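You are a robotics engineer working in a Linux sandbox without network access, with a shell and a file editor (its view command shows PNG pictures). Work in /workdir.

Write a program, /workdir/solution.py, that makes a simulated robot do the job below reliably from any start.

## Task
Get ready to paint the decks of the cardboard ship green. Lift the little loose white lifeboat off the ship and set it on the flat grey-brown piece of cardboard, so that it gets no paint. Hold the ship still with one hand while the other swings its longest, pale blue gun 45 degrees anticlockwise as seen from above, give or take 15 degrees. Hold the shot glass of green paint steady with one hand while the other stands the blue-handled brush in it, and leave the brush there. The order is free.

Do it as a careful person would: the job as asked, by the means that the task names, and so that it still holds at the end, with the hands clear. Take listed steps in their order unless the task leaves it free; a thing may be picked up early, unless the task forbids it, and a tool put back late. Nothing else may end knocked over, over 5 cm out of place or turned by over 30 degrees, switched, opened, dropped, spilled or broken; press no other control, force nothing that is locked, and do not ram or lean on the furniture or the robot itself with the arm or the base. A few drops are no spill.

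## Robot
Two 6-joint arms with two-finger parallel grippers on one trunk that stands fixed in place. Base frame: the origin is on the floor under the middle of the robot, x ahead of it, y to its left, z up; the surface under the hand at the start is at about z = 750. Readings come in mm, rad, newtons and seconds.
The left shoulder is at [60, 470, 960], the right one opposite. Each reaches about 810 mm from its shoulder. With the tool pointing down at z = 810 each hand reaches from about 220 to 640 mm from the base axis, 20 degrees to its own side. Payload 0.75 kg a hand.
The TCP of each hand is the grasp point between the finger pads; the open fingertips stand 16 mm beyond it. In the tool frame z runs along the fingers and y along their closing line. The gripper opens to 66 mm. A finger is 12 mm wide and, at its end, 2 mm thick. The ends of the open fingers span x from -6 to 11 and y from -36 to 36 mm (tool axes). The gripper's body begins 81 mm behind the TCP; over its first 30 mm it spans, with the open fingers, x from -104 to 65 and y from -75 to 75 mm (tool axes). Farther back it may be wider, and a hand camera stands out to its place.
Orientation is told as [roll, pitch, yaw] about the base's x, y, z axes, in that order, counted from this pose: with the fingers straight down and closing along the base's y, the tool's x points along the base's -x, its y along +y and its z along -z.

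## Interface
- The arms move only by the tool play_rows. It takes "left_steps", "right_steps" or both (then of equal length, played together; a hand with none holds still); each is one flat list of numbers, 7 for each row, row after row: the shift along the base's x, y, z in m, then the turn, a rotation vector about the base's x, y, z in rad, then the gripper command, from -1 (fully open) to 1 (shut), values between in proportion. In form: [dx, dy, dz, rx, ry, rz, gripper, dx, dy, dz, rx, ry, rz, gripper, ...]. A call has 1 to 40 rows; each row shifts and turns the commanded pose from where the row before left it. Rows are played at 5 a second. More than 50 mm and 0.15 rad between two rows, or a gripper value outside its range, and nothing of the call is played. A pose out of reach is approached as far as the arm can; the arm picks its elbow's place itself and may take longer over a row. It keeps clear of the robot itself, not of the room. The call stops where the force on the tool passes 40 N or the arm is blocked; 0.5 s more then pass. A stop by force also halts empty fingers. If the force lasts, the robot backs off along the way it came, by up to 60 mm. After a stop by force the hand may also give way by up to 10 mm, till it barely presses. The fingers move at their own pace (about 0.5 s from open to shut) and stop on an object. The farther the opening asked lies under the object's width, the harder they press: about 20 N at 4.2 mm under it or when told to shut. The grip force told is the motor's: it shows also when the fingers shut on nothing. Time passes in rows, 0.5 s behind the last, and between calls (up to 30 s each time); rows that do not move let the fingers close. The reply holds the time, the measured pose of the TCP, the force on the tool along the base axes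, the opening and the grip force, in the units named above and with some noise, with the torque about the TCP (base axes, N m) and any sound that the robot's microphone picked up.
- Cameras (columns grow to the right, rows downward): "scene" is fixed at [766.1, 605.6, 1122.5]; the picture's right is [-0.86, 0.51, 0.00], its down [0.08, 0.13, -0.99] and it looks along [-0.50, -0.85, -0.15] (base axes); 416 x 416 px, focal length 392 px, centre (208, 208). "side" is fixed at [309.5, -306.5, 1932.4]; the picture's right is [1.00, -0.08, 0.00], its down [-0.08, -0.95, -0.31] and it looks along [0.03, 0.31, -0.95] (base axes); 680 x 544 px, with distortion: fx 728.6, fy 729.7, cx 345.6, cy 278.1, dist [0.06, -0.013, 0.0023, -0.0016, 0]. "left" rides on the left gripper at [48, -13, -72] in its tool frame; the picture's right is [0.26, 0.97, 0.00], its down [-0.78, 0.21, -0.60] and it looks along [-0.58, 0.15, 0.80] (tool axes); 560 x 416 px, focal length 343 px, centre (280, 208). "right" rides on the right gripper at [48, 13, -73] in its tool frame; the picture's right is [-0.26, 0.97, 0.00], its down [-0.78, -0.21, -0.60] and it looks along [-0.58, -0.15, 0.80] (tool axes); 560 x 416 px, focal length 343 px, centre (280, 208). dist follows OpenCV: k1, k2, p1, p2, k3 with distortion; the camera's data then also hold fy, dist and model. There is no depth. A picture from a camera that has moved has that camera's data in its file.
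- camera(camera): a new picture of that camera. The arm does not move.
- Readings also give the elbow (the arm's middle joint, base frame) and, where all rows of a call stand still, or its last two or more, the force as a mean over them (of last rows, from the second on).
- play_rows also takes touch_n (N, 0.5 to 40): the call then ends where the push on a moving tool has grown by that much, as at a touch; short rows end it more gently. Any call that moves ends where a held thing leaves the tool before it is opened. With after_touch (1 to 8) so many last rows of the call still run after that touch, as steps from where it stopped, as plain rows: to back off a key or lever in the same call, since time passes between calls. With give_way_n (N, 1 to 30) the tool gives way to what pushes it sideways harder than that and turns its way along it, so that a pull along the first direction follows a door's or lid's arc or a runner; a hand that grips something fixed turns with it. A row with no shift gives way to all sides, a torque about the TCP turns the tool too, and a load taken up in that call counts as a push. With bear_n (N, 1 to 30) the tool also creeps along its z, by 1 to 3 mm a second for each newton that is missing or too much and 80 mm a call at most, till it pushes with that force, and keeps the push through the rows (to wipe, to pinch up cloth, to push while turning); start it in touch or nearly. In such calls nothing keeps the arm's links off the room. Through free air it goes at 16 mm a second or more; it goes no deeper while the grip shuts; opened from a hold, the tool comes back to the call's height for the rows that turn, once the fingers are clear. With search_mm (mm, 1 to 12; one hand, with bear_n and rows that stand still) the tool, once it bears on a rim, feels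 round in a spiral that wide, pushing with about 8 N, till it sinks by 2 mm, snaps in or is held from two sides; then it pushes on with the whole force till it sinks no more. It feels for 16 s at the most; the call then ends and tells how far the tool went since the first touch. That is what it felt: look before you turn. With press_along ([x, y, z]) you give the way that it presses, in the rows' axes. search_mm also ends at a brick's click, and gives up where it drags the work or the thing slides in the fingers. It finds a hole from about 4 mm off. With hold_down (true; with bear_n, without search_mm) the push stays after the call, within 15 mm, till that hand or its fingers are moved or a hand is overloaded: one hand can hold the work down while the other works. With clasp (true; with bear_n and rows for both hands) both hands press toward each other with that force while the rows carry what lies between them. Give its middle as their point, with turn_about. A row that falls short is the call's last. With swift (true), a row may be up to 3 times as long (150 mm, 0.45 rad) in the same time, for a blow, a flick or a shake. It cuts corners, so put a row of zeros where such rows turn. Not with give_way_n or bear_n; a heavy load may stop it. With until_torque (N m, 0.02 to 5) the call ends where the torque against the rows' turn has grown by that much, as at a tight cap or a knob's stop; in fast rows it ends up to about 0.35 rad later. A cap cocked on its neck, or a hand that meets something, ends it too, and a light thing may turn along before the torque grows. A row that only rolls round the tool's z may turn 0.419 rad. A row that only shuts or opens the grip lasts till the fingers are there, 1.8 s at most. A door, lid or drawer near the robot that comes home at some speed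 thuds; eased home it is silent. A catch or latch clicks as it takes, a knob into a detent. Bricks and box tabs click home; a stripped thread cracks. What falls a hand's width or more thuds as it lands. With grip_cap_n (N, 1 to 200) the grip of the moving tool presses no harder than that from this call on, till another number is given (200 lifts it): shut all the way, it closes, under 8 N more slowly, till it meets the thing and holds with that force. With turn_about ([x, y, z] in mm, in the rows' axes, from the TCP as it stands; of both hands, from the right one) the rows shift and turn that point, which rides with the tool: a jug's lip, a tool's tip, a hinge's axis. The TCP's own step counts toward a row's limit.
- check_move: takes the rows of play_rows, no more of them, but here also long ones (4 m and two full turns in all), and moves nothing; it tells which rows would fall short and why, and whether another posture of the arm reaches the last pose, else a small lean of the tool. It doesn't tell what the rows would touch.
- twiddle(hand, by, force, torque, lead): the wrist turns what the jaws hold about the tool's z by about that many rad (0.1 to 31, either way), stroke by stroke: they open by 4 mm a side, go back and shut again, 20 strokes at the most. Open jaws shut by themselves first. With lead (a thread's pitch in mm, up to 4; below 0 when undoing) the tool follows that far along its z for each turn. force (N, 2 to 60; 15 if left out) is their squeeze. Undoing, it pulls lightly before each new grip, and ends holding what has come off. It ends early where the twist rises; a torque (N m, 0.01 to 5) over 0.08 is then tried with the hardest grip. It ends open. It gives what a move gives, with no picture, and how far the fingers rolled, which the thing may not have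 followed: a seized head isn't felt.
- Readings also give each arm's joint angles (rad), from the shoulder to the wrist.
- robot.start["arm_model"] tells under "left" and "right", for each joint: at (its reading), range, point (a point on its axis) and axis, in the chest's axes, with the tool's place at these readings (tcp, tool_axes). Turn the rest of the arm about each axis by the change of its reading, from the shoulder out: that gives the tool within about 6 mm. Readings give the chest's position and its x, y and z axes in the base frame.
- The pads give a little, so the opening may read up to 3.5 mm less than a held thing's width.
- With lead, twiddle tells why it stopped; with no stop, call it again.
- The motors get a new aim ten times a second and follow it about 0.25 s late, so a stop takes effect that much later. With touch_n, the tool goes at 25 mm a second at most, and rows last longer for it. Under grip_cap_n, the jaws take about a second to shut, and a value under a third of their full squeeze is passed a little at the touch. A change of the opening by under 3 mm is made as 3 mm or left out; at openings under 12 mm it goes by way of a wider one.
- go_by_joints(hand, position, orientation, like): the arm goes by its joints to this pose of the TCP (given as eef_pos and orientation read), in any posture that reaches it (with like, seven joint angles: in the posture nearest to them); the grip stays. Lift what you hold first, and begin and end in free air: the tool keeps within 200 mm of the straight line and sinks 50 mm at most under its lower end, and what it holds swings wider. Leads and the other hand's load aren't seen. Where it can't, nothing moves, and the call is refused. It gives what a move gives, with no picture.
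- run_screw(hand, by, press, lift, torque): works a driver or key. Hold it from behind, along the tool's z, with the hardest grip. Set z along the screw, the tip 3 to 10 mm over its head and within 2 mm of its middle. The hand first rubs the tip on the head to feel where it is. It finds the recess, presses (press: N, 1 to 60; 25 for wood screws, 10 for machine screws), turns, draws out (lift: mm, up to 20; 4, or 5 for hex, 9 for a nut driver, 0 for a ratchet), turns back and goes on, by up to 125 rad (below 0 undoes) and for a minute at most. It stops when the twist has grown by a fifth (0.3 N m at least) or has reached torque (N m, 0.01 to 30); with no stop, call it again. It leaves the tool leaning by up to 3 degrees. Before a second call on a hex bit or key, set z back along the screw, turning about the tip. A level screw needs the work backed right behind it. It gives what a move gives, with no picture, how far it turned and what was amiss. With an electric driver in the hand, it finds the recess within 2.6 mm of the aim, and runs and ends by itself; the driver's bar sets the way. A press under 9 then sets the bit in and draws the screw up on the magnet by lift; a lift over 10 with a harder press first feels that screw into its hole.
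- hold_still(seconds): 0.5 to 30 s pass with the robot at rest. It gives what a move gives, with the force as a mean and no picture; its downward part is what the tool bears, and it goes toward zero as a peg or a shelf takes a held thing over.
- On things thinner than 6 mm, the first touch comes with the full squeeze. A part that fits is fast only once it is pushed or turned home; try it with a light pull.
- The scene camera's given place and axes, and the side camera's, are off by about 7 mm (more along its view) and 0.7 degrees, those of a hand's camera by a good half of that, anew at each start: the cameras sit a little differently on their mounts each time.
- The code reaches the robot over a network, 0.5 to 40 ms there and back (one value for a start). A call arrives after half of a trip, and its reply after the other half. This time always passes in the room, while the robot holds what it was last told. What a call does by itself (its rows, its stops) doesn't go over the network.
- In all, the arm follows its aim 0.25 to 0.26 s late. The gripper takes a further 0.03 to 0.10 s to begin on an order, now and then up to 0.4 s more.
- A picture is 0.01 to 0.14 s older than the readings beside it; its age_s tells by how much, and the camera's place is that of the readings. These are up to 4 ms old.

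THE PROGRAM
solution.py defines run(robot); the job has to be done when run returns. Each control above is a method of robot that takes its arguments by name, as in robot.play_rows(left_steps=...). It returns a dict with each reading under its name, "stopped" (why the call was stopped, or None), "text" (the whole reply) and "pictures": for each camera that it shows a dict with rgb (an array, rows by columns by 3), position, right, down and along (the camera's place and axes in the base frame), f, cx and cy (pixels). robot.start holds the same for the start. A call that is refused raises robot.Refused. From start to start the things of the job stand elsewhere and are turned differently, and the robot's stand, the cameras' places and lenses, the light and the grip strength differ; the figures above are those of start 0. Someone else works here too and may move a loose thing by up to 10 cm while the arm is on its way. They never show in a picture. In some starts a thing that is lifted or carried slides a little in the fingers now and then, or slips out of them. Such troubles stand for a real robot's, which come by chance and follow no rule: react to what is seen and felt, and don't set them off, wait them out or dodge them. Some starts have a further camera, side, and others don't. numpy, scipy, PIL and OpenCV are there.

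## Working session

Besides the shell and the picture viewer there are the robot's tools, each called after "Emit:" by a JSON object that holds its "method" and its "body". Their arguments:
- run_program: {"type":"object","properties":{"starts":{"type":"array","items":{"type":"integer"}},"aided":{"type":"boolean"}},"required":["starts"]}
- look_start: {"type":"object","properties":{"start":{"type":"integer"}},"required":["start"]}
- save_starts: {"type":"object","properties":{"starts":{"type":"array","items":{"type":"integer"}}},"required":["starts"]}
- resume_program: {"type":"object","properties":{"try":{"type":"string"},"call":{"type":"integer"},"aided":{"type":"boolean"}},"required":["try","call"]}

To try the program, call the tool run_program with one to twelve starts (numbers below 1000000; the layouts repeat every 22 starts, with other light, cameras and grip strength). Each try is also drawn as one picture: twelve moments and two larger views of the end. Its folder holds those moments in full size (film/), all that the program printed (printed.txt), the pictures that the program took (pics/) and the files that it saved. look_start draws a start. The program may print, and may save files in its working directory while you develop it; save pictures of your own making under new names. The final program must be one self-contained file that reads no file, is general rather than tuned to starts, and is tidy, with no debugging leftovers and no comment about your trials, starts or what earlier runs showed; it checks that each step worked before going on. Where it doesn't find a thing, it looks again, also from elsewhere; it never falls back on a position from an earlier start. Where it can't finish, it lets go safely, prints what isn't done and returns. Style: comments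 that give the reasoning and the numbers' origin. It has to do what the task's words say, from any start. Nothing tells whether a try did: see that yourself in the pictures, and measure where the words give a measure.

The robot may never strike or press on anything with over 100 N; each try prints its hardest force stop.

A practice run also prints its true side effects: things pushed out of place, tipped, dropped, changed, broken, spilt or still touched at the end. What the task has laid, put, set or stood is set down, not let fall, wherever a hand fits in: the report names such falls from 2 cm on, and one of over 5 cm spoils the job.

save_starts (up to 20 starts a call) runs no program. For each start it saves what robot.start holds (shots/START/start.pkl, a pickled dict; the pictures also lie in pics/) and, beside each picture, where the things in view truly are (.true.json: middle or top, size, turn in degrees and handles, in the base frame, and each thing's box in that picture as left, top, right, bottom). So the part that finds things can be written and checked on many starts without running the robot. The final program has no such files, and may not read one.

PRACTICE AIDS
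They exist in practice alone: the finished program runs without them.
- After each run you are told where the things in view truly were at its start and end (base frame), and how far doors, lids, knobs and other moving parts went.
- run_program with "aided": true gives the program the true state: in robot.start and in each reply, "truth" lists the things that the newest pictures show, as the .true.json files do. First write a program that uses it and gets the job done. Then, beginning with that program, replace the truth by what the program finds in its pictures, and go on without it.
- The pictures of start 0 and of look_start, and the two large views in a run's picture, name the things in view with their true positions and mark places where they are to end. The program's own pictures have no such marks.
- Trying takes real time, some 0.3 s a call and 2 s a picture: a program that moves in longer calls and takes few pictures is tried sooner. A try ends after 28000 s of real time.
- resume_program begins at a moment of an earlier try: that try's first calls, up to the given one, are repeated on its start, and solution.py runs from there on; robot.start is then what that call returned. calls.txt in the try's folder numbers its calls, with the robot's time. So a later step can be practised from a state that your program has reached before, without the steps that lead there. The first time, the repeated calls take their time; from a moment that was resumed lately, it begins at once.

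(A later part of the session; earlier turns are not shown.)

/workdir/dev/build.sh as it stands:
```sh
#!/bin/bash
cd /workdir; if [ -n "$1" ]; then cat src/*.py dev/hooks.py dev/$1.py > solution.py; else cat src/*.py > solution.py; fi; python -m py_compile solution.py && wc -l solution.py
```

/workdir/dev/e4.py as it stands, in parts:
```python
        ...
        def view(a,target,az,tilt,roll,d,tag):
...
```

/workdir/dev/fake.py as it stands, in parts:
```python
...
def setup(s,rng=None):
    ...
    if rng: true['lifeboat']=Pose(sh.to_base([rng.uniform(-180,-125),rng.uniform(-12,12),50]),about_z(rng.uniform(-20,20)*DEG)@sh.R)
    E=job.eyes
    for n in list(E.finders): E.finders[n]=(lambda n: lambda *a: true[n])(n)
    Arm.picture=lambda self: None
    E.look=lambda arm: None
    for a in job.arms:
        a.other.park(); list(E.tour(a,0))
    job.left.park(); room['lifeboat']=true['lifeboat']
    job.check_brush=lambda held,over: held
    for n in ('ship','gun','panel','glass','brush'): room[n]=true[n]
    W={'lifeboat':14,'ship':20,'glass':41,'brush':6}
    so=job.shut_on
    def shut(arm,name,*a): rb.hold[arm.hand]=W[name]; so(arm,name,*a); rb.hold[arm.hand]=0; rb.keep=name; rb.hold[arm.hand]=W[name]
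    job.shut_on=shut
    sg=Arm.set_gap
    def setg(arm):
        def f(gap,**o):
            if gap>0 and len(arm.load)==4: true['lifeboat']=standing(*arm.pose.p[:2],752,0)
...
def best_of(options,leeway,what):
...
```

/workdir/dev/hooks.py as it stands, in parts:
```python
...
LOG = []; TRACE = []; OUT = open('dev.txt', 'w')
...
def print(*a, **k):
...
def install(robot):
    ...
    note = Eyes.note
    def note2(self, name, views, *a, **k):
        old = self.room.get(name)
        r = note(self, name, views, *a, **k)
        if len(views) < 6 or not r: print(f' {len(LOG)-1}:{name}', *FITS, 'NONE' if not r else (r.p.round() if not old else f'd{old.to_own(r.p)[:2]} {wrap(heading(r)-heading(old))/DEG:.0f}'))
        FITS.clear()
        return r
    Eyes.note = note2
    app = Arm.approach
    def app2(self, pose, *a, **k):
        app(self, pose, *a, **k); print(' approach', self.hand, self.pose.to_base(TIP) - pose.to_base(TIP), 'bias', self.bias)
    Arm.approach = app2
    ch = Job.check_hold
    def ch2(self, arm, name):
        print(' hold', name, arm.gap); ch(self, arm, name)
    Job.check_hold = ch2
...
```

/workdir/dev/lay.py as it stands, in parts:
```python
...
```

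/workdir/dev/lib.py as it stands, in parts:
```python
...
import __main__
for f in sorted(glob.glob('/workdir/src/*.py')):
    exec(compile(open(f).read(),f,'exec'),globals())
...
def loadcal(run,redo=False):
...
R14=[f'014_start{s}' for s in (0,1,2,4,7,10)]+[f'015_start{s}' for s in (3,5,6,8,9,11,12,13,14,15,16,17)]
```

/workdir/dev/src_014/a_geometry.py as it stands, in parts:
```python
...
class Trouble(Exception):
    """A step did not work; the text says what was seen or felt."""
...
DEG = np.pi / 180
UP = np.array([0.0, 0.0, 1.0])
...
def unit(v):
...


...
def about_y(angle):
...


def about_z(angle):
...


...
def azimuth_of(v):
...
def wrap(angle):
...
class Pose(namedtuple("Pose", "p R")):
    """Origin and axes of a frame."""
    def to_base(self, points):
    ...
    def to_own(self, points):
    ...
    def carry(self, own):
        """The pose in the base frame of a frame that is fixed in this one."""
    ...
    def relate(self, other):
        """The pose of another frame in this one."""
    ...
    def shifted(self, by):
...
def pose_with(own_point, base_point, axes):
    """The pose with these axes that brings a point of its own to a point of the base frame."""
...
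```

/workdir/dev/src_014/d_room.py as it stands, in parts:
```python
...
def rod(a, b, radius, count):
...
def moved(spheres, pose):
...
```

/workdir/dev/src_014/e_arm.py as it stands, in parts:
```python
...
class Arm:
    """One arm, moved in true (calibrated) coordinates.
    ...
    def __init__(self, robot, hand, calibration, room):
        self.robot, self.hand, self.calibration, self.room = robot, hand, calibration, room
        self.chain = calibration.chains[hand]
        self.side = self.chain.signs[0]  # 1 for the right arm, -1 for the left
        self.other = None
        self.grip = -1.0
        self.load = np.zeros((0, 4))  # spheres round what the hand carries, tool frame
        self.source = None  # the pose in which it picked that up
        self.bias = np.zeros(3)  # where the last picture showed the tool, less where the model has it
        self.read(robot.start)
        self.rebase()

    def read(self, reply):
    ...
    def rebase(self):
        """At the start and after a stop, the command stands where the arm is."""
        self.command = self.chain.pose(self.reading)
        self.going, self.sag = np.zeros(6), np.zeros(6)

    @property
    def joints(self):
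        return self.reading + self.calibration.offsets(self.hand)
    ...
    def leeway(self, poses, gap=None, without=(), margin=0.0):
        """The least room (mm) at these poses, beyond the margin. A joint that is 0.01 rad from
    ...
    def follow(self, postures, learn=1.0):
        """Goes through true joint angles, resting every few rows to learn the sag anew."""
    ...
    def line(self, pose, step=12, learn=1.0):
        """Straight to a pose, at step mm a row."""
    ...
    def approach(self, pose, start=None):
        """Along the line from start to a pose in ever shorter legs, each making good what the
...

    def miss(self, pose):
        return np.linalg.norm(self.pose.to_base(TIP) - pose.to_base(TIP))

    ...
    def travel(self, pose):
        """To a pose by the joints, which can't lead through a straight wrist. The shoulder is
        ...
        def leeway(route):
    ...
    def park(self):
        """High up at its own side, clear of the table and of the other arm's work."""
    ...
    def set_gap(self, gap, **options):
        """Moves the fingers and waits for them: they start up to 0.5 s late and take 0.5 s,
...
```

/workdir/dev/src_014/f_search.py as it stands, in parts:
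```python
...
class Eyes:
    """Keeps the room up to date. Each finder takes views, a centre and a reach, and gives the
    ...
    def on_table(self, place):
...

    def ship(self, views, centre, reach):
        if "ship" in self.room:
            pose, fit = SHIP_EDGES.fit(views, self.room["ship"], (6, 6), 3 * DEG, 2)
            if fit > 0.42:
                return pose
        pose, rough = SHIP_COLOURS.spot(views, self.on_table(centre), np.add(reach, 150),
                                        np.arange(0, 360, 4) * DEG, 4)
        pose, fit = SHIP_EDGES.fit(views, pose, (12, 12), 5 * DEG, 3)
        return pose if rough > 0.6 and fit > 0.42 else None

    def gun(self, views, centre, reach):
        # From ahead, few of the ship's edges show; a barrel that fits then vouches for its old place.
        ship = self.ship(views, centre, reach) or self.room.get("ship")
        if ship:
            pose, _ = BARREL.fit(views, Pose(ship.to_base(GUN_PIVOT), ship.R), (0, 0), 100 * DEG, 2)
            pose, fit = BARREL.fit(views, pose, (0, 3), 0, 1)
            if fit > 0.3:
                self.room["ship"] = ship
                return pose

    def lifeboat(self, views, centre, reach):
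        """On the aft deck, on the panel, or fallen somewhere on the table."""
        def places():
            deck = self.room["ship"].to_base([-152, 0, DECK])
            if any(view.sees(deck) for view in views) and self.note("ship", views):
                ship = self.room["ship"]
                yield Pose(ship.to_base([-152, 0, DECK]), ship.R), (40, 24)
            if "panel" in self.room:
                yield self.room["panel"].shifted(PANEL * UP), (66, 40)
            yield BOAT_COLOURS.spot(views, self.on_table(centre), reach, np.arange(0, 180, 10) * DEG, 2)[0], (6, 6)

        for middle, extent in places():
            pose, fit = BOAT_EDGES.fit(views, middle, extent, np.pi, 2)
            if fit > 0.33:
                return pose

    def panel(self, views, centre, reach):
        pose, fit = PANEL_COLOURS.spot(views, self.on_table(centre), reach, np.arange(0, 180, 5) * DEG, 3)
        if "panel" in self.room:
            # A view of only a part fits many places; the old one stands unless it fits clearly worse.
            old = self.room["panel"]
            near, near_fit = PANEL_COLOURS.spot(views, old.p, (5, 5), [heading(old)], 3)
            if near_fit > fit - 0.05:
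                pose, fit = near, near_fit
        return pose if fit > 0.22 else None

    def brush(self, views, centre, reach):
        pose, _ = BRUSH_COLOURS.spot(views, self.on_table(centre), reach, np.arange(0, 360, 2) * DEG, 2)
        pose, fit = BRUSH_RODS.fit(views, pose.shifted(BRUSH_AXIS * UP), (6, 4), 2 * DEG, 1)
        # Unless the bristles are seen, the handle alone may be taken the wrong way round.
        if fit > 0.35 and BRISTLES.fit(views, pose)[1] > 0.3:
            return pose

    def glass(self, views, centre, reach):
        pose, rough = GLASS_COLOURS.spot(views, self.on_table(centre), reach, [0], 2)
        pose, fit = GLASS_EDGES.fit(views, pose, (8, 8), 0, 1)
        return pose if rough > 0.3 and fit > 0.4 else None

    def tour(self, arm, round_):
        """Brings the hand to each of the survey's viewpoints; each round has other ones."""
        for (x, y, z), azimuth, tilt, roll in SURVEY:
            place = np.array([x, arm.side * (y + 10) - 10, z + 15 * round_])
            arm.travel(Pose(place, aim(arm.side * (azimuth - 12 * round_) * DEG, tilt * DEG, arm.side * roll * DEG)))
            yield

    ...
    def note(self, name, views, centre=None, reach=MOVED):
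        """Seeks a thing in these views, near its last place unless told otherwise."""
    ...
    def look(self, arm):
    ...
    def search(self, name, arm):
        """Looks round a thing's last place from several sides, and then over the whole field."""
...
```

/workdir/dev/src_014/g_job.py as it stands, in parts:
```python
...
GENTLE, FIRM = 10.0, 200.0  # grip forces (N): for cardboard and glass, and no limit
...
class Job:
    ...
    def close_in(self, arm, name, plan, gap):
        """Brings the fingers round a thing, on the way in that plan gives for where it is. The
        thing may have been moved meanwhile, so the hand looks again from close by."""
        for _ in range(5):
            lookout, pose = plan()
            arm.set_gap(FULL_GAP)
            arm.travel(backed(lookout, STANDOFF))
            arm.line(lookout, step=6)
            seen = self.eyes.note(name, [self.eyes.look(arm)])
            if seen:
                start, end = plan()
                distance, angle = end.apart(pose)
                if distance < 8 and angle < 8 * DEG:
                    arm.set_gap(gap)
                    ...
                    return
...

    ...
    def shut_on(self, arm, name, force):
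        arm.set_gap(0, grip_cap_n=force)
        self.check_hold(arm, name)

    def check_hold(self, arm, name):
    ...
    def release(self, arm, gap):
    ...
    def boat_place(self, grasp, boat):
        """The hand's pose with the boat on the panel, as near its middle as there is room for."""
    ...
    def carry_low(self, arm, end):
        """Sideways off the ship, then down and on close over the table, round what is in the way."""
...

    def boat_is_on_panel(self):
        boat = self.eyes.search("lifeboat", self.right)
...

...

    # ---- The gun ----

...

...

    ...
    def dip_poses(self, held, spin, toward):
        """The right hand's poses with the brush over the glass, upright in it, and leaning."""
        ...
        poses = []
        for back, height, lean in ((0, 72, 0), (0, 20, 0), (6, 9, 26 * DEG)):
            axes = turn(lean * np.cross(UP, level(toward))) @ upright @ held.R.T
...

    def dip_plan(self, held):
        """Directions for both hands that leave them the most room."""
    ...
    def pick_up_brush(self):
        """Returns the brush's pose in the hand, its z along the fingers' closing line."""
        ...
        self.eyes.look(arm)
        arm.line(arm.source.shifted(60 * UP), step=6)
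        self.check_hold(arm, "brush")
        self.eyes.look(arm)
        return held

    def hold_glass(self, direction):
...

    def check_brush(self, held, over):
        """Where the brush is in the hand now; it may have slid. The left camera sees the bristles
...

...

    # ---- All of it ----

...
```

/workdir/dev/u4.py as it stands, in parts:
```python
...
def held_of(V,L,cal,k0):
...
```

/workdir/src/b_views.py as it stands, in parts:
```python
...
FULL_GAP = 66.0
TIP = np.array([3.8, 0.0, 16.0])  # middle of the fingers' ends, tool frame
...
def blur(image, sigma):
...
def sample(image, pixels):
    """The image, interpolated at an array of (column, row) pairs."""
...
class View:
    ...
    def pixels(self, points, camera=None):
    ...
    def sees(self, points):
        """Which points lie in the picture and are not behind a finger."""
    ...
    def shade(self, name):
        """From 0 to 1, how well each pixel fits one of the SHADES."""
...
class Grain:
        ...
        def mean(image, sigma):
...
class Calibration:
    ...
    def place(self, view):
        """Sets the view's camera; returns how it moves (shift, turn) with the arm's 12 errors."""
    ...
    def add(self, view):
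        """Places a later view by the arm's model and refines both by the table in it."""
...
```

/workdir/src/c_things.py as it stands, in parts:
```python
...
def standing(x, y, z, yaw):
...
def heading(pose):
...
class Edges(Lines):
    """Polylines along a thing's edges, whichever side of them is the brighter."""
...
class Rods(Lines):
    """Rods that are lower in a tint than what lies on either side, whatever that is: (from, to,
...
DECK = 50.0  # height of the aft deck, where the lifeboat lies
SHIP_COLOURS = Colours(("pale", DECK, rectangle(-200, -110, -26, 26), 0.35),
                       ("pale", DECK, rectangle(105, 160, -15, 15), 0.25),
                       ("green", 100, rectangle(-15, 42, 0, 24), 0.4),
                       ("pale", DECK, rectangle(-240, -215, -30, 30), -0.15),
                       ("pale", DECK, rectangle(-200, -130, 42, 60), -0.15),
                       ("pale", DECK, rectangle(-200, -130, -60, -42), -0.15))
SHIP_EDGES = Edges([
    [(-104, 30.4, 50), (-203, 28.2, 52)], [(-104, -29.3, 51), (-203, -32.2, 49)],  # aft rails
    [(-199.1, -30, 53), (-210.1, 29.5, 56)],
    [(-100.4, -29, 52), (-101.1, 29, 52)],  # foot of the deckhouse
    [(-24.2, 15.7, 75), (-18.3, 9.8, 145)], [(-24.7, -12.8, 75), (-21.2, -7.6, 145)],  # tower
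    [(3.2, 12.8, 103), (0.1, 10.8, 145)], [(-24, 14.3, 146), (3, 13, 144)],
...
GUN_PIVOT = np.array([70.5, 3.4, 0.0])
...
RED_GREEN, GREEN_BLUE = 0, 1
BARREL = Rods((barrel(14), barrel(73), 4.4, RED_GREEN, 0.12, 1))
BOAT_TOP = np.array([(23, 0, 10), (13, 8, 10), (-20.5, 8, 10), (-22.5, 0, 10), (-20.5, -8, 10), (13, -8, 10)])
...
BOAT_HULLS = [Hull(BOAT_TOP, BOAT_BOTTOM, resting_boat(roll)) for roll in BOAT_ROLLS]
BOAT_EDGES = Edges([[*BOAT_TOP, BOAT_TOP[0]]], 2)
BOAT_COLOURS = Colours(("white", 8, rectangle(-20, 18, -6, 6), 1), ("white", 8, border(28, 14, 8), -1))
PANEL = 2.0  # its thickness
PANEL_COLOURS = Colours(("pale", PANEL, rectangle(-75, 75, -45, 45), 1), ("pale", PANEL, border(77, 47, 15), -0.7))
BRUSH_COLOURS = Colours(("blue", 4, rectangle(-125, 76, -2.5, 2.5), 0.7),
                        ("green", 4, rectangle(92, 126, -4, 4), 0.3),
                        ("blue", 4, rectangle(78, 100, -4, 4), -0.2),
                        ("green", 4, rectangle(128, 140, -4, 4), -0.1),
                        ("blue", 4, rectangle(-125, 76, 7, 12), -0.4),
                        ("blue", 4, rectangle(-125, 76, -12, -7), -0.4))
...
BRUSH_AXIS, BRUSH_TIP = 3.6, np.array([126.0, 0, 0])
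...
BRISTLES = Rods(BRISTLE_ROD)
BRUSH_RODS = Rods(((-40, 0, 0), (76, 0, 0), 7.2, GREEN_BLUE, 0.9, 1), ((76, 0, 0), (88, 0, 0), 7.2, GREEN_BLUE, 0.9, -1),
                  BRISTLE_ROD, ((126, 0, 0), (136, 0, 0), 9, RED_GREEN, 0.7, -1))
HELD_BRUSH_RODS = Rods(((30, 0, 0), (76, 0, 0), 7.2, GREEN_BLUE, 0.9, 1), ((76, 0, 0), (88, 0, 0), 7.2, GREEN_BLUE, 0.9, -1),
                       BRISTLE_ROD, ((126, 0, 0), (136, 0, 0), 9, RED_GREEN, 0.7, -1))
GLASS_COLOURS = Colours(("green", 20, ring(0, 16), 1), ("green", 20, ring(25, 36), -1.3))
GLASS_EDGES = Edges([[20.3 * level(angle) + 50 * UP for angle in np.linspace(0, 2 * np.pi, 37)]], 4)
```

```bash
cd /workdir && python - <<'E'
def sub(f,a,b):
    s=open(f).read(); assert s.count(a)==1,(f,a,s.count(a)); open(f,'w').write(s.replace(a,b))
def between(f,a,b,new):
    s=open(f).read(); i=s.index(a); j=s.index(b,i); open(f,'w').write(s[:i]+new+s[j:])
C='src/c_things.py'; F='src/f_search.py'; G='src/g_job.py'; A='src/e_arm.py'
sub(C,'''BOAT_EDGES = Edges([[*BOAT_TOP, BOAT_TOP[0]]], 2)
''','''BOAT_EDGES = Edges([[*BOAT_TOP, BOAT_TOP[0]]], 2)
BOAT_WHITE = np.array(list(itertools.product(range(-17, 13, 3), (-4.5, 0, 4.5), [10])))  # only its top is
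''')
between(C,'HELD_BRUSH_RODS','GLASS_COLOURS','''HANDLE_END = Rods(((52, 0, 0), (76, 0, 0), 7.2, GREEN_BLUE, 0.9, 1), ((76, 0, 0), (88, 0, 0), 7.2, GREEN_BLUE, 0.9, -1))
# At rest in the glass, the brush leans by 27 degrees on the rim; here toward the glass's x.
LEANING = pose_with(BRUSH_TIP, (-8, 0, 7), about_y(117 * DEG))
LEANING_HANDLE = Rods((*LEANING.to_base([(-10, 0, 0), (74, 0, 0)]), 7.2, GREEN_BLUE, 0.9, 1))
''')
between(F,'    def ship(self','    def panel(self','''    def ship(self, views, centre, reach):
        near, near_fit = None, 0
        if "ship" in self.room:
            # Seen end on, it fits nearly as well a few mm ahead or astern; the toll keeps it in place.
            near, near_fit = SHIP_EDGES.fit(views, self.room["ship"], (6, 6, 0), 3 * DEG, 2, toll=0.02)
        if near_fit < 0.55:
            pose, rough = SHIP_COLOURS.spot(views, self.on_table(centre), np.add(reach, 150),
                                            np.arange(0, 360, 4) * DEG, 4)
            pose, fit = SHIP_EDGES.fit(views, pose, (12, 12, 0), 5 * DEG, 3)
            if rough > 0.6 and fit > max(0.42, near_fit + 0.15):
                return pose
        return near if near_fit > 0.3 else None

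    def gun(self, views, centre, reach):
        # From ahead, few of the ship's edges show; a barrel that fits then vouches for its old place.
        ship = self.ship(views, centre, reach) or self.room.get("ship")
        if ship:
            pose, _ = BARREL.fit(views, Pose(ship.to_base(GUN_PIVOT), ship.R), (0, 0, 0), 100 * DEG, 2)
            pose, fit = BARREL.fit(views, pose, (0, 3, 0), 0, 1)
            if fit > 0.3:
                self.room["ship"] = ship
                return pose

    def boat_places(self, views, centre, reach):
        """Where the lifeboat may lie, with the views that are near enough: on the aft deck, on
        the panel, or fallen on the table."""
        def near(point):
            return [view for view in views if view.sees(point) and np.linalg.norm(view.camera.p - point) < 300]

        deck = standing(-152, 0, DECK, 0)
        if near(self.room["ship"].carry(deck).p) and self.note("ship", views):
            deck = self.room["ship"].carry(deck)
            yield near(deck.p), deck, (36, 20, 0)
        if "panel" in self.room:
            yield near(self.room["panel"].p), self.room["panel"].shifted(PANEL * UP), (66, 40, 0)
        spot, _ = BOAT_COLOURS.spot(views, self.on_table(centre), reach, np.arange(0, 180, 10) * DEG, 2)
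        yield near(spot.p), spot, (6, 6, 0)

    def lifeboat(self, views, centre, reach):
        for near, middle, extent in self.boat_places(views, centre, reach):
            pose, rough = BOAT_HULLS[0].fit(near, middle, extent, np.pi, 2)
            pose, fit = max((BOAT_EDGES.fit(near, pose.carry(standing(0, 0, 0, end)), (5, 4, 0), 12 * DEG, 1)
                             for end in (0, np.pi)), key=lambda found: found[1])
            if (rough + fit) / 2 > 0.53 and np.mean(
                    [sample(view.shade("white"), view.pixels(pose.to_base(BOAT_WHITE))) > 0.5 for view in near]) > 0.5:
                return pose

''')
between(F,'    def brush(self','    def tour(self','''    def brush(self, views, centre, reach):
        """Standing in the glass, or lying on the table."""
        if "glass" in self.room:
            pose, fit = LEANING_HANDLE.fit(views, self.room["glass"], (4, 4, 0), np.pi, 2)
            if fit > 0.4:
                return pose.carry(LEANING)
        pose, _ = BRUSH_COLOURS.spot(views, self.on_table(centre), reach, np.arange(0, 360, 2) * DEG, 2)
        pose, fit = BRUSH_RODS.fit(views, pose.shifted(BRUSH_AXIS * UP), (6, 4, 0), 2 * DEG, 1)
        # Unless the bristles are seen, the handle alone may be taken the wrong way round.
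        if fit > 0.35 and BRISTLES.fit(views, pose)[1] > 0.3:
            return pose

    def glass(self, views, centre, reach):
        pose, rough = GLASS_COLOURS.spot(views, self.on_table(centre), reach, [0], 2)
        pose, fit = GLASS_EDGES.fit(views, pose, (8, 8, 0), 0, 1)
        return pose if rough > 0.3 and fit > 0.4 else None

''')
E
cat > dev/u10.py <<'E'
from u4 import *
print(LEANING.to_base([(126,0,0),(76,0,0),(0,0,0)]))
for r in R14:
    cal,V,D=loadcal(r); L=D['log']
    idx=[k for k,v in enumerate(V) if v.hand=='right' and v.gap<9]
    held=held_of(V,L,cal,idx[0]); G=Pose(*L[-1]['room']['glass']); B=Pose(*L[-1]['room']['brush'])
    out=[]
    for k in (-3,-2,-1):
        p,f=LEANING_HANDLE.fit([V[k]],G,(4,4,0),np.pi,2); out.append(f'{f:.2f} {wrap(heading(p)-heading(B)-np.pi)/DEG:.0f}')
    G0=Pose(*L[12]['room']['glass'])
    neg=[LEANING_HANDLE.fit(vs,G0,(4,4,0),np.pi,2)[1] for vs in [V[:12]]+[[v] for v in V[idx[0]-3:idx[0]]]]
    k=idx[3]+2; v=V[k]
    al=B.R[:,0]; across=unit(np.cross(v.camera.p-B.p,al)); fr=Pose(B.p,np.c_[al,across,np.cross(al,across)])
    p,f=HANDLE_END.fit([v],fr,(20,14,0),0,1.5)
    print(r[4:],*out,'neg',np.round(neg,2),'end',fr.to_own(p.p).round(1),round(f,2),sep=' | ')
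E
cd dev && time python u10.py
```

```text
[[ -8.     0.     7.  ]
 [ 14.7    0.    51.55]
 [ 49.2    0.   119.27]]
start0 | 0.60 32 | 0.65 12 | 0.58 -20 | neg | [0.02 0.09 0.   0.05] | end | [-1.1 -1.9 -0. ] | 0.48
start1 | 0.64 34 | 0.59 12 | 0.53 -13 | neg | [0.05 0.24 0.   0.01] | end | [-2.3 -0.7  0. ] | 0.47
start2 | 0.77 34 | 0.67 12 | 0.63 -20 | neg | [0.02 0.   0.   0.  ] | end | [-3.8 -1.5  0. ] | 0.46
start4 | 0.69 50 | 0.56 12 | 0.49 1 | neg | [0.05 0.   0.   0.  ] | end | [-4.1 -2.3 -0. ] | 0.46
start7 | 0.63 -24 | 0.41 -2 | 0.38 -1 | neg | [0.03 0.   0.   0.  ] | end | [ 0.8  2.3 -0. ] | 0.49
start10 | 0.70 39 | 0.67 15 | 0.58 -15 | neg | [0.04 0.   0.   0.  ] | end | [ 0.  -0.7  0. ] | 0.43
start3 | 0.58 34 | 0.68 7 | 0.69 -27 | neg | [0.03 0.   0.   0.01] | end | [-1.1 -0.7 -0. ] | 0.44
start5 | 0.65 21 | 0.69 15 | 0.60 -54 | neg | [0.02 0.   0.   0.  ] | end | [-3.8 -1.1 -0. ] | 0.39
start6 | 0.70 22 | 0.70 13 | 0.70 -37 | neg | [0.04 0.   0.   0.03] | end | [-3.7 -1.5 -0. ] | 0.45
start8 | 0.62 32 | 0.57 10 | 0.59 -19 | neg | [0.03 0.   0.   0.  ] | end | [-3.4 -4.5 -0. ] | 0.45
start9 | 0.74 17 | 0.73 14 | 0.69 -33 | neg | [0.04 0.   0.   0.04] | end | [-1.5 -1.5 -0. ] | 0.43
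start11 | 0.73 60 | 0.56 11 | 0.67 -2 | neg | [0.03 0.09 0.   0.04] | end | [-0.8 -1.9 -0. ] | 0.48
start12 | 0.57 40 | 0.43 13 | 0.52 -6 | neg | [0.04 0.02 0.01 0.01] | end | [-2.2 -3.7  0. ] | 0.42
start13 | 0.76 37 | 0.63 11 | 0.59 -17 | neg | [0.05 0.49 0.   0.01] | end | [-4.1 -0.4 -0. ] | 0.47
start14 | 0.56 56 | 0.53 14 | 0.48 1 | neg | [0.03 0.18 0.   0.01] | end | [-2.6 -1.5  0. ] | 0.36
start15 | 0.57 -16 | 0.33 -7 | 0.26 7 | neg | [0.03 0.   0.   0.  ] | end | [-0.8  0.7 -0. ] | 0.52
start16 | 0.67 40 | 0.68 13 | 0.65 -16 | neg | [0.07 0.01 0.   0.  ] | end | [-5.3 -2.6 -0. ] | 0.5
start17 | 0.52 16 | 0.60 8 | 0.21 -34 | neg | [0.02 0.01 0.   0.03] | end | [-2.6 -0.   0. ] | 0.44
real	0m15.092s
user	0m14.015s
sys	0m0.574s
```

```bash
cd /workdir && cat > dev/u10.py <<'E'
from u4 import *
M=Rods(((-30, 0, 0), (0, 0, 0), 7.2, GREEN_BLUE, 0.9, 1), ((0, 0, 0), (10, 0, 0), 7.2, GREEN_BLUE, 0.9, -1))
def near(v,B):
    al=B.R[:,0]; p0=B.to_base([76,0,0]); across=unit(np.cross(v.camera.p-p0,al)); fr=Pose(p0,np.c_[al,across,np.cross(al,across)])
    p,f=M.fit([v],fr,(20,14,0),15*DEG,1.5); d=fr.relate(p)
    return f'{f:.2f} {d.p[0]:.0f},{d.p[1]:.0f},{heading(d)/DEG:.0f}',f
for r in R14:
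    cal,V,D=loadcal(r); L=D['log']
    idx=[k for k,v in enumerate(V) if v.hand=='right' and v.gap<9]
    B=Pose(*L[-1]['room']['brush'])
    neg=[near(v,B)[1] for v in (V[idx[2]-1],V[idx[2]+1],V[idx[0]-1],V[idx[0]-2])]
    print(r[4:],*[near(V[k],B)[0] for k in (idx[3]+2,-3,-2,-1)],np.round(neg,2),sep=' | ')
E
cd dev && time python u10.py
```

```text
start0 | 0.67 -1,-0,7 | 0.63 2,0,4 | 0.50 3,-0,6 | 0.45 1,-1,-6 | [0.08 0.   0.03 0.  ]
start1 | 0.56 -2,0,6 | 0.54 2,1,3 | 0.48 3,1,6 | 0.51 2,-2,-4 | [0.06 0.   0.02 0.  ]
start2 | 0.55 -4,-0,6 | 0.52 1,0,4 | 0.52 4,1,6 | 0.52 1,-2,-4 | [0.07 0.18 0.   0.  ]
start4 | 0.55 -4,-1,4 | 0.49 1,-1,1 | 0.49 -0,1,6 | 0.53 2,-1,-3 | [0.2  0.12 0.   0.  ]
start7 | 0.56 1,3,4 | 0.55 -2,3,7 | 0.55 -10,-0,-4 | 0.54 2,2,4 | [0.09 0.07 0.   0.  ]
start10 | 0.53 0,1,6 | 0.55 1,1,4 | 0.51 3,0,6 | 0.52 1,-1,-4 | [0.06 0.   0.03 0.  ]
start3 | 0.49 -1,1,7 | 0.46 -2,0,7 | 0.50 1,3,3 | 0.53 2,-1,-3 | [0.04 0.   0.   0.  ]
start5 | 0.54 -13,1,10 | 0.46 -3,1,4 | 0.52 4,0,6 | 0.40 1,-1,-3 | [0.05 0.27 0.   0.  ]
start6 | 0.51 -4,-1,4 | 0.58 -2,0,4 | 0.53 2,2,6 | 0.51 2,-2,-4 | [0.03 0.   0.02 0.  ]
start8 | 0.58 -3,-3,4 | 0.51 -4,-4,4 | 0.52 -2,4,6 | 0.52 4,-4,-3 | [0.04 0.   0.   0.  ]
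start9 | 0.50 -2,-1,3 | 0.52 -2,1,1 | 0.53 2,0,4 | 0.50 1,-1,-6 | [0.06 0.39 0.   0.  ]
start11 | 0.55 -0,-1,4 | 0.49 2,-0,3 | 0.48 4,1,6 | 0.53 2,-1,-3 | [0.04 0.13 0.04 0.  ]
start12 | 0.49 -2,-3,3 | 0.46 -3,-4,3 | 0.50 -2,5,7 | 0.57 5,-6,-1 | [0.12 0.   0.05 0.02]
start13 | 0.60 -3,1,6 | 0.54 0,2,4 | 0.47 3,0,6 | 0.48 2,-1,-4 | [0.09 0.   0.03 0.  ]
start14 | 0.42 -3,0,6 | 0.41 2,0,1 | 0.50 3,1,6 | 0.49 2,-1,-4 | [0.08 0.27 0.03 0.  ]
start15 | 0.59 -1,1,0 | 0.53 -0,-1,6 | 0.54 1,1,-7 | 0.53 -0,-0,10 | [0.09 0.08 0.06 0.06]
start16 | 0.68 -6,-0,10 | 0.59 2,-0,4 | 0.52 2,1,4 | 0.54 1,-1,-3 | [0.08 0.   0.05 0.  ]
start17 | 0.51 -3,1,3 | 0.49 -2,-0,-4 | 0.51 -8,2,4 | 0.54 3,1,-11 | [0.06 0.4  0.   0.  ]
real	0m5.726s
user	0m5.227s
sys	0m0.374s
```

```bash
cd /workdir && cat > dev/ed.py <<'E'
def sub(f,a,b):
    s=open(f).read(); assert s.count(a)==1,(f,a,s.count(a)); open(f,'w').write(s.replace(a,b))
def between(f,a,b,new):
    s=open(f).read(); i=s.index(a); j=s.index(b,i) if b else len(s); open(f,'w').write(s[:i]+new+s[j:])
GE,B,C,R,A,F,G=('/workdir/src/'+n+'.py' for n in ('a_geometry','b_views','c_things','d_room','e_arm','f_search','g_job'))
E
cd dev && python - <<'E'
from ed import *
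between(C,'HANDLE_END =','GLASS_COLOURS','''# The handle's end at the ferrule, in a frame of its own there.
FERRULE = np.array([76.0, 0, 0])
HANDLE_END = Rods(((-30, 0, 0), (0, 0, 0), 7.2, GREEN_BLUE, 0.9, 1), ((0, 0, 0), (10, 0, 0), 7.2, GREEN_BLUE, 0.9, -1))
''')
sub(F,'''        """Standing in the glass, or lying on the table."""
        if "glass" in self.room:
            pose, fit = LEANING_HANDLE.fit(views, self.room["glass"], (4, 4, 0), np.pi, 2)
            if fit > 0.4:
                return pose.carry(LEANING)
''','')
sub(F,'''    def tour(self''','''    def brush_turn(self, arm, held):
        """The angle by which the brush has turned between the pads. The hand's camera sits 13 mm
        beside their middle plane, so the handle's line in its picture tells that, to 2 degrees."""
        view, mount = self.look(arm), self.calibration.mount(arm.hand)
        rows = np.arange(3, 115)  # these show the handle behind the fingertips
        count, blots, sizes, _ = cv2.connectedComponentsWithStats((view.shade("blue")[rows] > 0.5).astype(np.uint8))
        handle = blots == 1 + sizes[1:, cv2.CC_STAT_AREA].argmax() if count > 1 else blots > 0
        if handle.any(1).mean() < 0.9:
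            raise Trouble("the brush's handle is not seen between the fingers")
        rows, handle = rows[handle.any(1)], handle[handle.any(1)]
        slope = np.linalg.norm(cv2.Sobel(blur(np.sqrt(view.rgb.astype(np.float32)), 1.0), -1, 1, 0), axis=2)
        nudges = np.array(list(itertools.product(np.arange(-6, 6.1, 0.2), repeat=2)))
        sides = []
        for columns in (handle.argmax(1), handle.shape[1] - 1 - handle[:, ::-1].argmax(1)):
            # The colour's border shifts with the light; the straight line of steepest change does not.
            lines = np.polyval(np.polyfit(rows, columns, 1), rows) + np.linspace(*nudges.T, len(rows), axis=1)
            sides.append(lines[sample(slope, np.dstack(np.broadcast_arrays(lines, rows))).sum(1).argmax()])
        ends = np.c_[np.mean(sides, 0), rows][[0, -1]]
        rays = np.c_[(ends - view.centre) / view.focal, [1, 1]] @ mount.R.T
        back, front = held.to_own(mount.p - rays * mount.p[1] / rays[:, 1:2])
        return azimuth_of(front - back)

    def brush_shift(self, arm, brush):
        """How far the brush lies off the given pose, across the line of sight; None if it is not there."""
        view = self.look(arm)
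        along, ferrule = brush.R[:, 0], brush.to_base(FERRULE)
        across = unit(np.cross(view.camera.p - ferrule, along))
        frame = Pose(ferrule, np.c_[along, across, np.cross(along, across)])
        found, fit = HANDLE_END.fit([view], frame, (18, 12, 0), 15 * DEG, 1.5, toll=0.005)
        return found.p - ferrule if fit > 0.27 else None

    def tour(self''')
sub(A,'''        self.read(robot.start)
        self.rebase()
''','''        self.sag = np.zeros(6)
        self.read(robot.start)
        self.rebase()
''')
sub(A,'''        self.going, self.sag = np.zeros(6), np.zeros(6)
''','''        self.going = np.zeros(6)
''')
sub(A,'''    def miss(self, pose):''','''    def relax(self):
        """Takes the lead off, under which the joints would creep on while the hand is to stay."""
        self.going = np.zeros(6)
        self.follow([self.joints], learn=0)

    def miss(self, pose):''')
sub(G,'''        arm.set_gap(0, grip_cap_n=force)
''','''        arm.relax()
        arm.set_gap(0, grip_cap_n=force)
''')
between(G,'    def boat_is_on_panel','    # ---- The gun','''    def lift_boat(self):
        """Clear of what it lies on; first astern, if it lies under the small guns."""
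        arm, astern = self.right, -self.room["ship"].R[:, 0]
        grasp = arm.pose
        aside = best_of((shift * astern for shift in range(0, 41, 10)),
                        lambda shift: arm.leeway([grasp.shifted(shift + 17 * UP)], margin=6), "to lift the lifeboat")
        if aside.any():
            arm.line(grasp.shifted(aside + 4 * UP), step=4)
        arm.line(grasp.shifted(aside + 17 * UP), step=4)

    def boat_is_on_panel(self):
        boat = self.eyes.search("lifeboat", self.right)
        if boat.p[2] > self.room["table"].p[2] + DECK / 2 or not self.eyes.note("panel", [self.eyes.last]):
            return False
        ends = self.room["panel"].to_own(boat.to_base([(-22, 0, 0), (22, 0, 0)]))
        return (np.abs(ends[:, :2]) < [67, 37]).all()  # 8 mm inside the panel's edges

    def move_lifeboat(self):
        arm = self.right
        if "panel" not in self.room:
            self.eyes.search("panel", arm)
        if self.boat_is_on_panel():
            return
        self.close_in(arm, "lifeboat", self.boat_grasp, self.BOAT_GAP)
        self.shut_on(arm, "lifeboat", GENTLE)
        grasp, boat = arm.pose, self.room["lifeboat"]
        arm.source, arm.load = grasp, moved(rod((-17, 0, 5), (17, 0, 5), 6, 4), grasp.relate(boat))
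        try:
            self.lift_boat()
            place = self.boat_place(grasp, boat)
            self.carry_low(arm, place.shifted(20 * UP))
            self.check_hold(arm, "lifeboat")
            arm.approach(place)
        finally:  # set down or lost, it is to be sought under the hand
            self.room["lifeboat"] = standing(*self.eyes.on_table(arm.pose.p), 0)
        self.release(arm, self.BOAT_GAP)
        arm.set_gap(FULL_GAP)
        if not self.boat_is_on_panel():
            raise Trouble("the lifeboat is not seen to lie within the cardboard's edges")

''')
sub(G,'''(0, 20, 0), (6, 9, 26 * DEG)''','''(0, 30, 0), (6, 10, 26 * DEG)''')
sub(G,'''        self.eyes.look(arm)
        arm.line(arm.source.shifted(60 * UP), step=6)
        self.check_hold(arm, "brush")
        self.eyes.look(arm)
''','''        arm.line(arm.source.shifted(60 * UP), step=6)
        self.check_hold(arm, "brush")
''')
between(G,'    def check_brush','    # ---- All of it','''    def insert_brush(self, held, dip):
        """Leans the brush in the glass, and returns its pose in the hand. It may have slid on the
        way: the hand's own camera shows a turn, and the other hand's shows how deep it is."""
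        right = self.right
        right.travel(self.dip_poses(held, *dip)[0].shifted(30 * UP))
        angle = self.eyes.brush_turn(right, held)
        if abs(angle) > 6 * DEG:  # less may be an error of measurement, and still hits the mouth
            pads = held.to_own(TIP) * [1, 0, 0]
            held = held.carry(pose_with(pads, pads, about_z(angle)))
        over, inside, _ = self.dip_poses(held, *dip)
        right.line(over, step=6)
        right.approach(inside, over)
        shift = self.eyes.brush_shift(self.left, right.pose.carry(held))
        if shift is None:
            raise Trouble("the brush is not seen to enter the glass")
        held = held.shifted(shift @ right.pose.R)
        right.approach(self.dip_poses(held, *dip)[-1])
        return held

    def stand_brush(self):
        right, left = self.right, self.left
        left.park()
        held = self.pick_up_brush()
        dip, direction = self.dip_plan(held)
        self.hold_glass(direction)
        held = self.insert_brush(held, dip)
        brush = self.room["brush"] = right.pose.carry(held)
        for gap in (14, 20, 27, 35):  # by steps, so that it sinks against the rim without a knock
            right.set_gap(gap)
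        self.release(right, 44)
        right.set_gap(FULL_GAP)
        self.release(left, FULL_GAP)
        if all(self.eyes.brush_shift(arm, brush) is None for arm in (left, right)):
            raise Trouble("the brush is not seen to stand in the glass")

''')
sub('/workdir/dev/hooks.py','''    app = Arm.approach''','''    for nm in ('brush_turn', 'brush_shift'):
        def wr(f, nm):
            def g(self, *a):
                r = f(self, *a); print(f' {len(LOG)-1}:{nm}', *FITS, r if r is None or nm != 'brush_turn' else round(r / DEG, 1)); FITS.clear(); return r
            return g
        setattr(Eyes, nm, wr(getattr(Eyes, nm), nm))
    app = Arm.approach''')
sub('/workdir/dev/fake.py','''    job.check_brush=lambda held,over: held
''','''    E.brush_turn=lambda *a: 0; E.brush_shift=lambda *a: np.zeros(3)
''')
E
cat > u11.py <<'E'
from u4 import *
for r in R14:
    cal,V,D=loadcal(r); L=D['log']
    idx=[k for k,v in enumerate(V) if v.hand=='right' and v.gap<9]
    held=held_of(V,L,cal,idx[0]); B=Pose(*L[-1]['room']['brush'])
    E=Eyes([],cal,{}); out=[]
    class a: hand='right'
    for k in idx[1:]:
        E.look=lambda arm: V[k]; out.append(round(E.brush_turn(a,held)/DEG,1))
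    E.look=lambda arm: V[idx[3]+2]
    print(r[4:],*out,B.R.T@E.brush_shift(a,B))
E
python u11.py; python fake.py move_lifeboat,swing_gun,stand_brush all r
```

```text
start0 -2.9 -5.1 -2.1 [-0.75 -0.01  0.07]
start1 -2.6 -2.3 -1.0 [-2.29  0.01 -0.45]
start2 -2.8 -4.4 -4.7 [-3.75 -0.01  0.07]
start4 -1.6 -2.4 -0.8 [-3.79  0.21  1.03]
start7 -1.4 -2.4 -0.2 [ 0.8   0.24 -2.69]
start10 -1.9 -0.8 -1.7 [-0.07  0.06 -0.74]
start3 -1.6 -1.1 -0.3 [-1.2   0.18 -0.78]
start5 -0.2 -1.3 -0.8 [-2.25 -0.27  0.7 ]
start6 -2.5 -2.1 -1.0 [-3.62 -0.32  1.  ]
start8 -1.3 0.4 2.9 [-2.96 -0.51  3.33]
start9 -3.0 -2.0 -1.7 [-1.5  -0.23  0.71]
start11 -2.9 -1.6 -0.8 [0. 0. 0.]
start12 -1.7 -2.9 -0.4 [-2.14  0.13  2.31]
start13 -3.4 -3.8 -7.3 [-3.37  0.11 -1.46]
start14 -1.6 -2.4 -1.8 [-2.25 -0.02 -0.07]
start15 -2.6 -2.9 0.4 [-0.75 -0.02 -0.75]
start16 -3.4 -1.9 -4.1 [-5.12 -0.04  0.59]
start17 -2.2 -3.8 2.0 [-2.61  0.13 -0.37]
0 | 270s 158 calls cpu0.9 | to lift the lifeboat#2:6 | to set the lifeboat do#5:15 | to carry the lifeboat#8:3
1 | 262s 152 calls cpu0.8 | to carry the lifeboat#7:5
2 | 267s 155 calls cpu0.8 | to carry the lifeboat#7:3
3 | 271s 156 calls cpu0.9 | to carry the lifeboat#7:2
4 | 274s 159 calls cpu0.8 | to grasp the lifeboat#2:2 | to lift the lifeboat#4:9 | to carry the lifeboat#8:2
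5 | 264s 153 calls cpu0.8 | to lift the lifeboat#3:5 | to carry the lifeboat#7:4
6 | 269s 156 calls cpu0.9 | to set the lifeboat do#3:12 | to carry the lifeboat#10:5
7 | 274s 159 calls cpu0.9 | to lift the lifeboat#2:5 | to set the lifeboat do#3:15 | to carry the lifeboat#7:6
8 | 267s 155 calls cpu0.8 | to carry the lifeboat#7:2
9 | 271s 158 calls cpu1.0 | to carry the lifeboat#18:4
10 | 273s 159 calls cpu1.0 | to grasp the lifeboat#2:2 | to lift the lifeboat#2:2 | to carry the lifeboat#16:1
11 | 271s 155 calls cpu0.9 | to carry the lifeboat#7:2
12 | 266s 154 calls cpu1.0 | to carry the lifeboat#7:2
13 | 269s 156 calls cpu0.8 | to lift the lifeboat#3:2 | to carry the lifeboat#8:5
14 | 272s 159 calls cpu1.0 | to lift the lifeboat#2:1 | to carry the lifeboat#14:8
15 | 264s 155 calls cpu0.7 | to lift the lifeboat#2:2 | to carry the lifeboat#7:3
16 | 264s 152 calls cpu0.9 | to set the lifeboat do#3:4 | to carry the lifeboat#7:3
17 | 269s 157 calls cpu0.9 | to lift the lifeboat#3:5 | to carry the lifeboat#16:4
18 | 264s 154 calls cpu0.8 | to carry the lifeboat#7:2
19 | 267s 154 calls cpu0.9 | to set the lifeboat do#3:2 | to carry the lifeboat#8:2
20 | 269s 156 calls cpu1.0 | to carry the lifeboat#8:2
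21 | 272s 158 calls cpu0.8 | to lift the lifeboat#3:7 | to carry the lifeboat#8:2
```

```bash
cd /workdir/dev && python - <<'E'
from ed import *
sub(F,'''        return azimuth_of(front - back)
''','''        return azimuth_of(front - back) + 2 * DEG  # an unturned handle reads -2 degrees
''')
sub(C,'FERRULE = np.array([76.0, 0, 0])','FERRULE = np.array([74.0, 0, 0])')
E
./build.sh r1
```

```text
1687 solution.py
```

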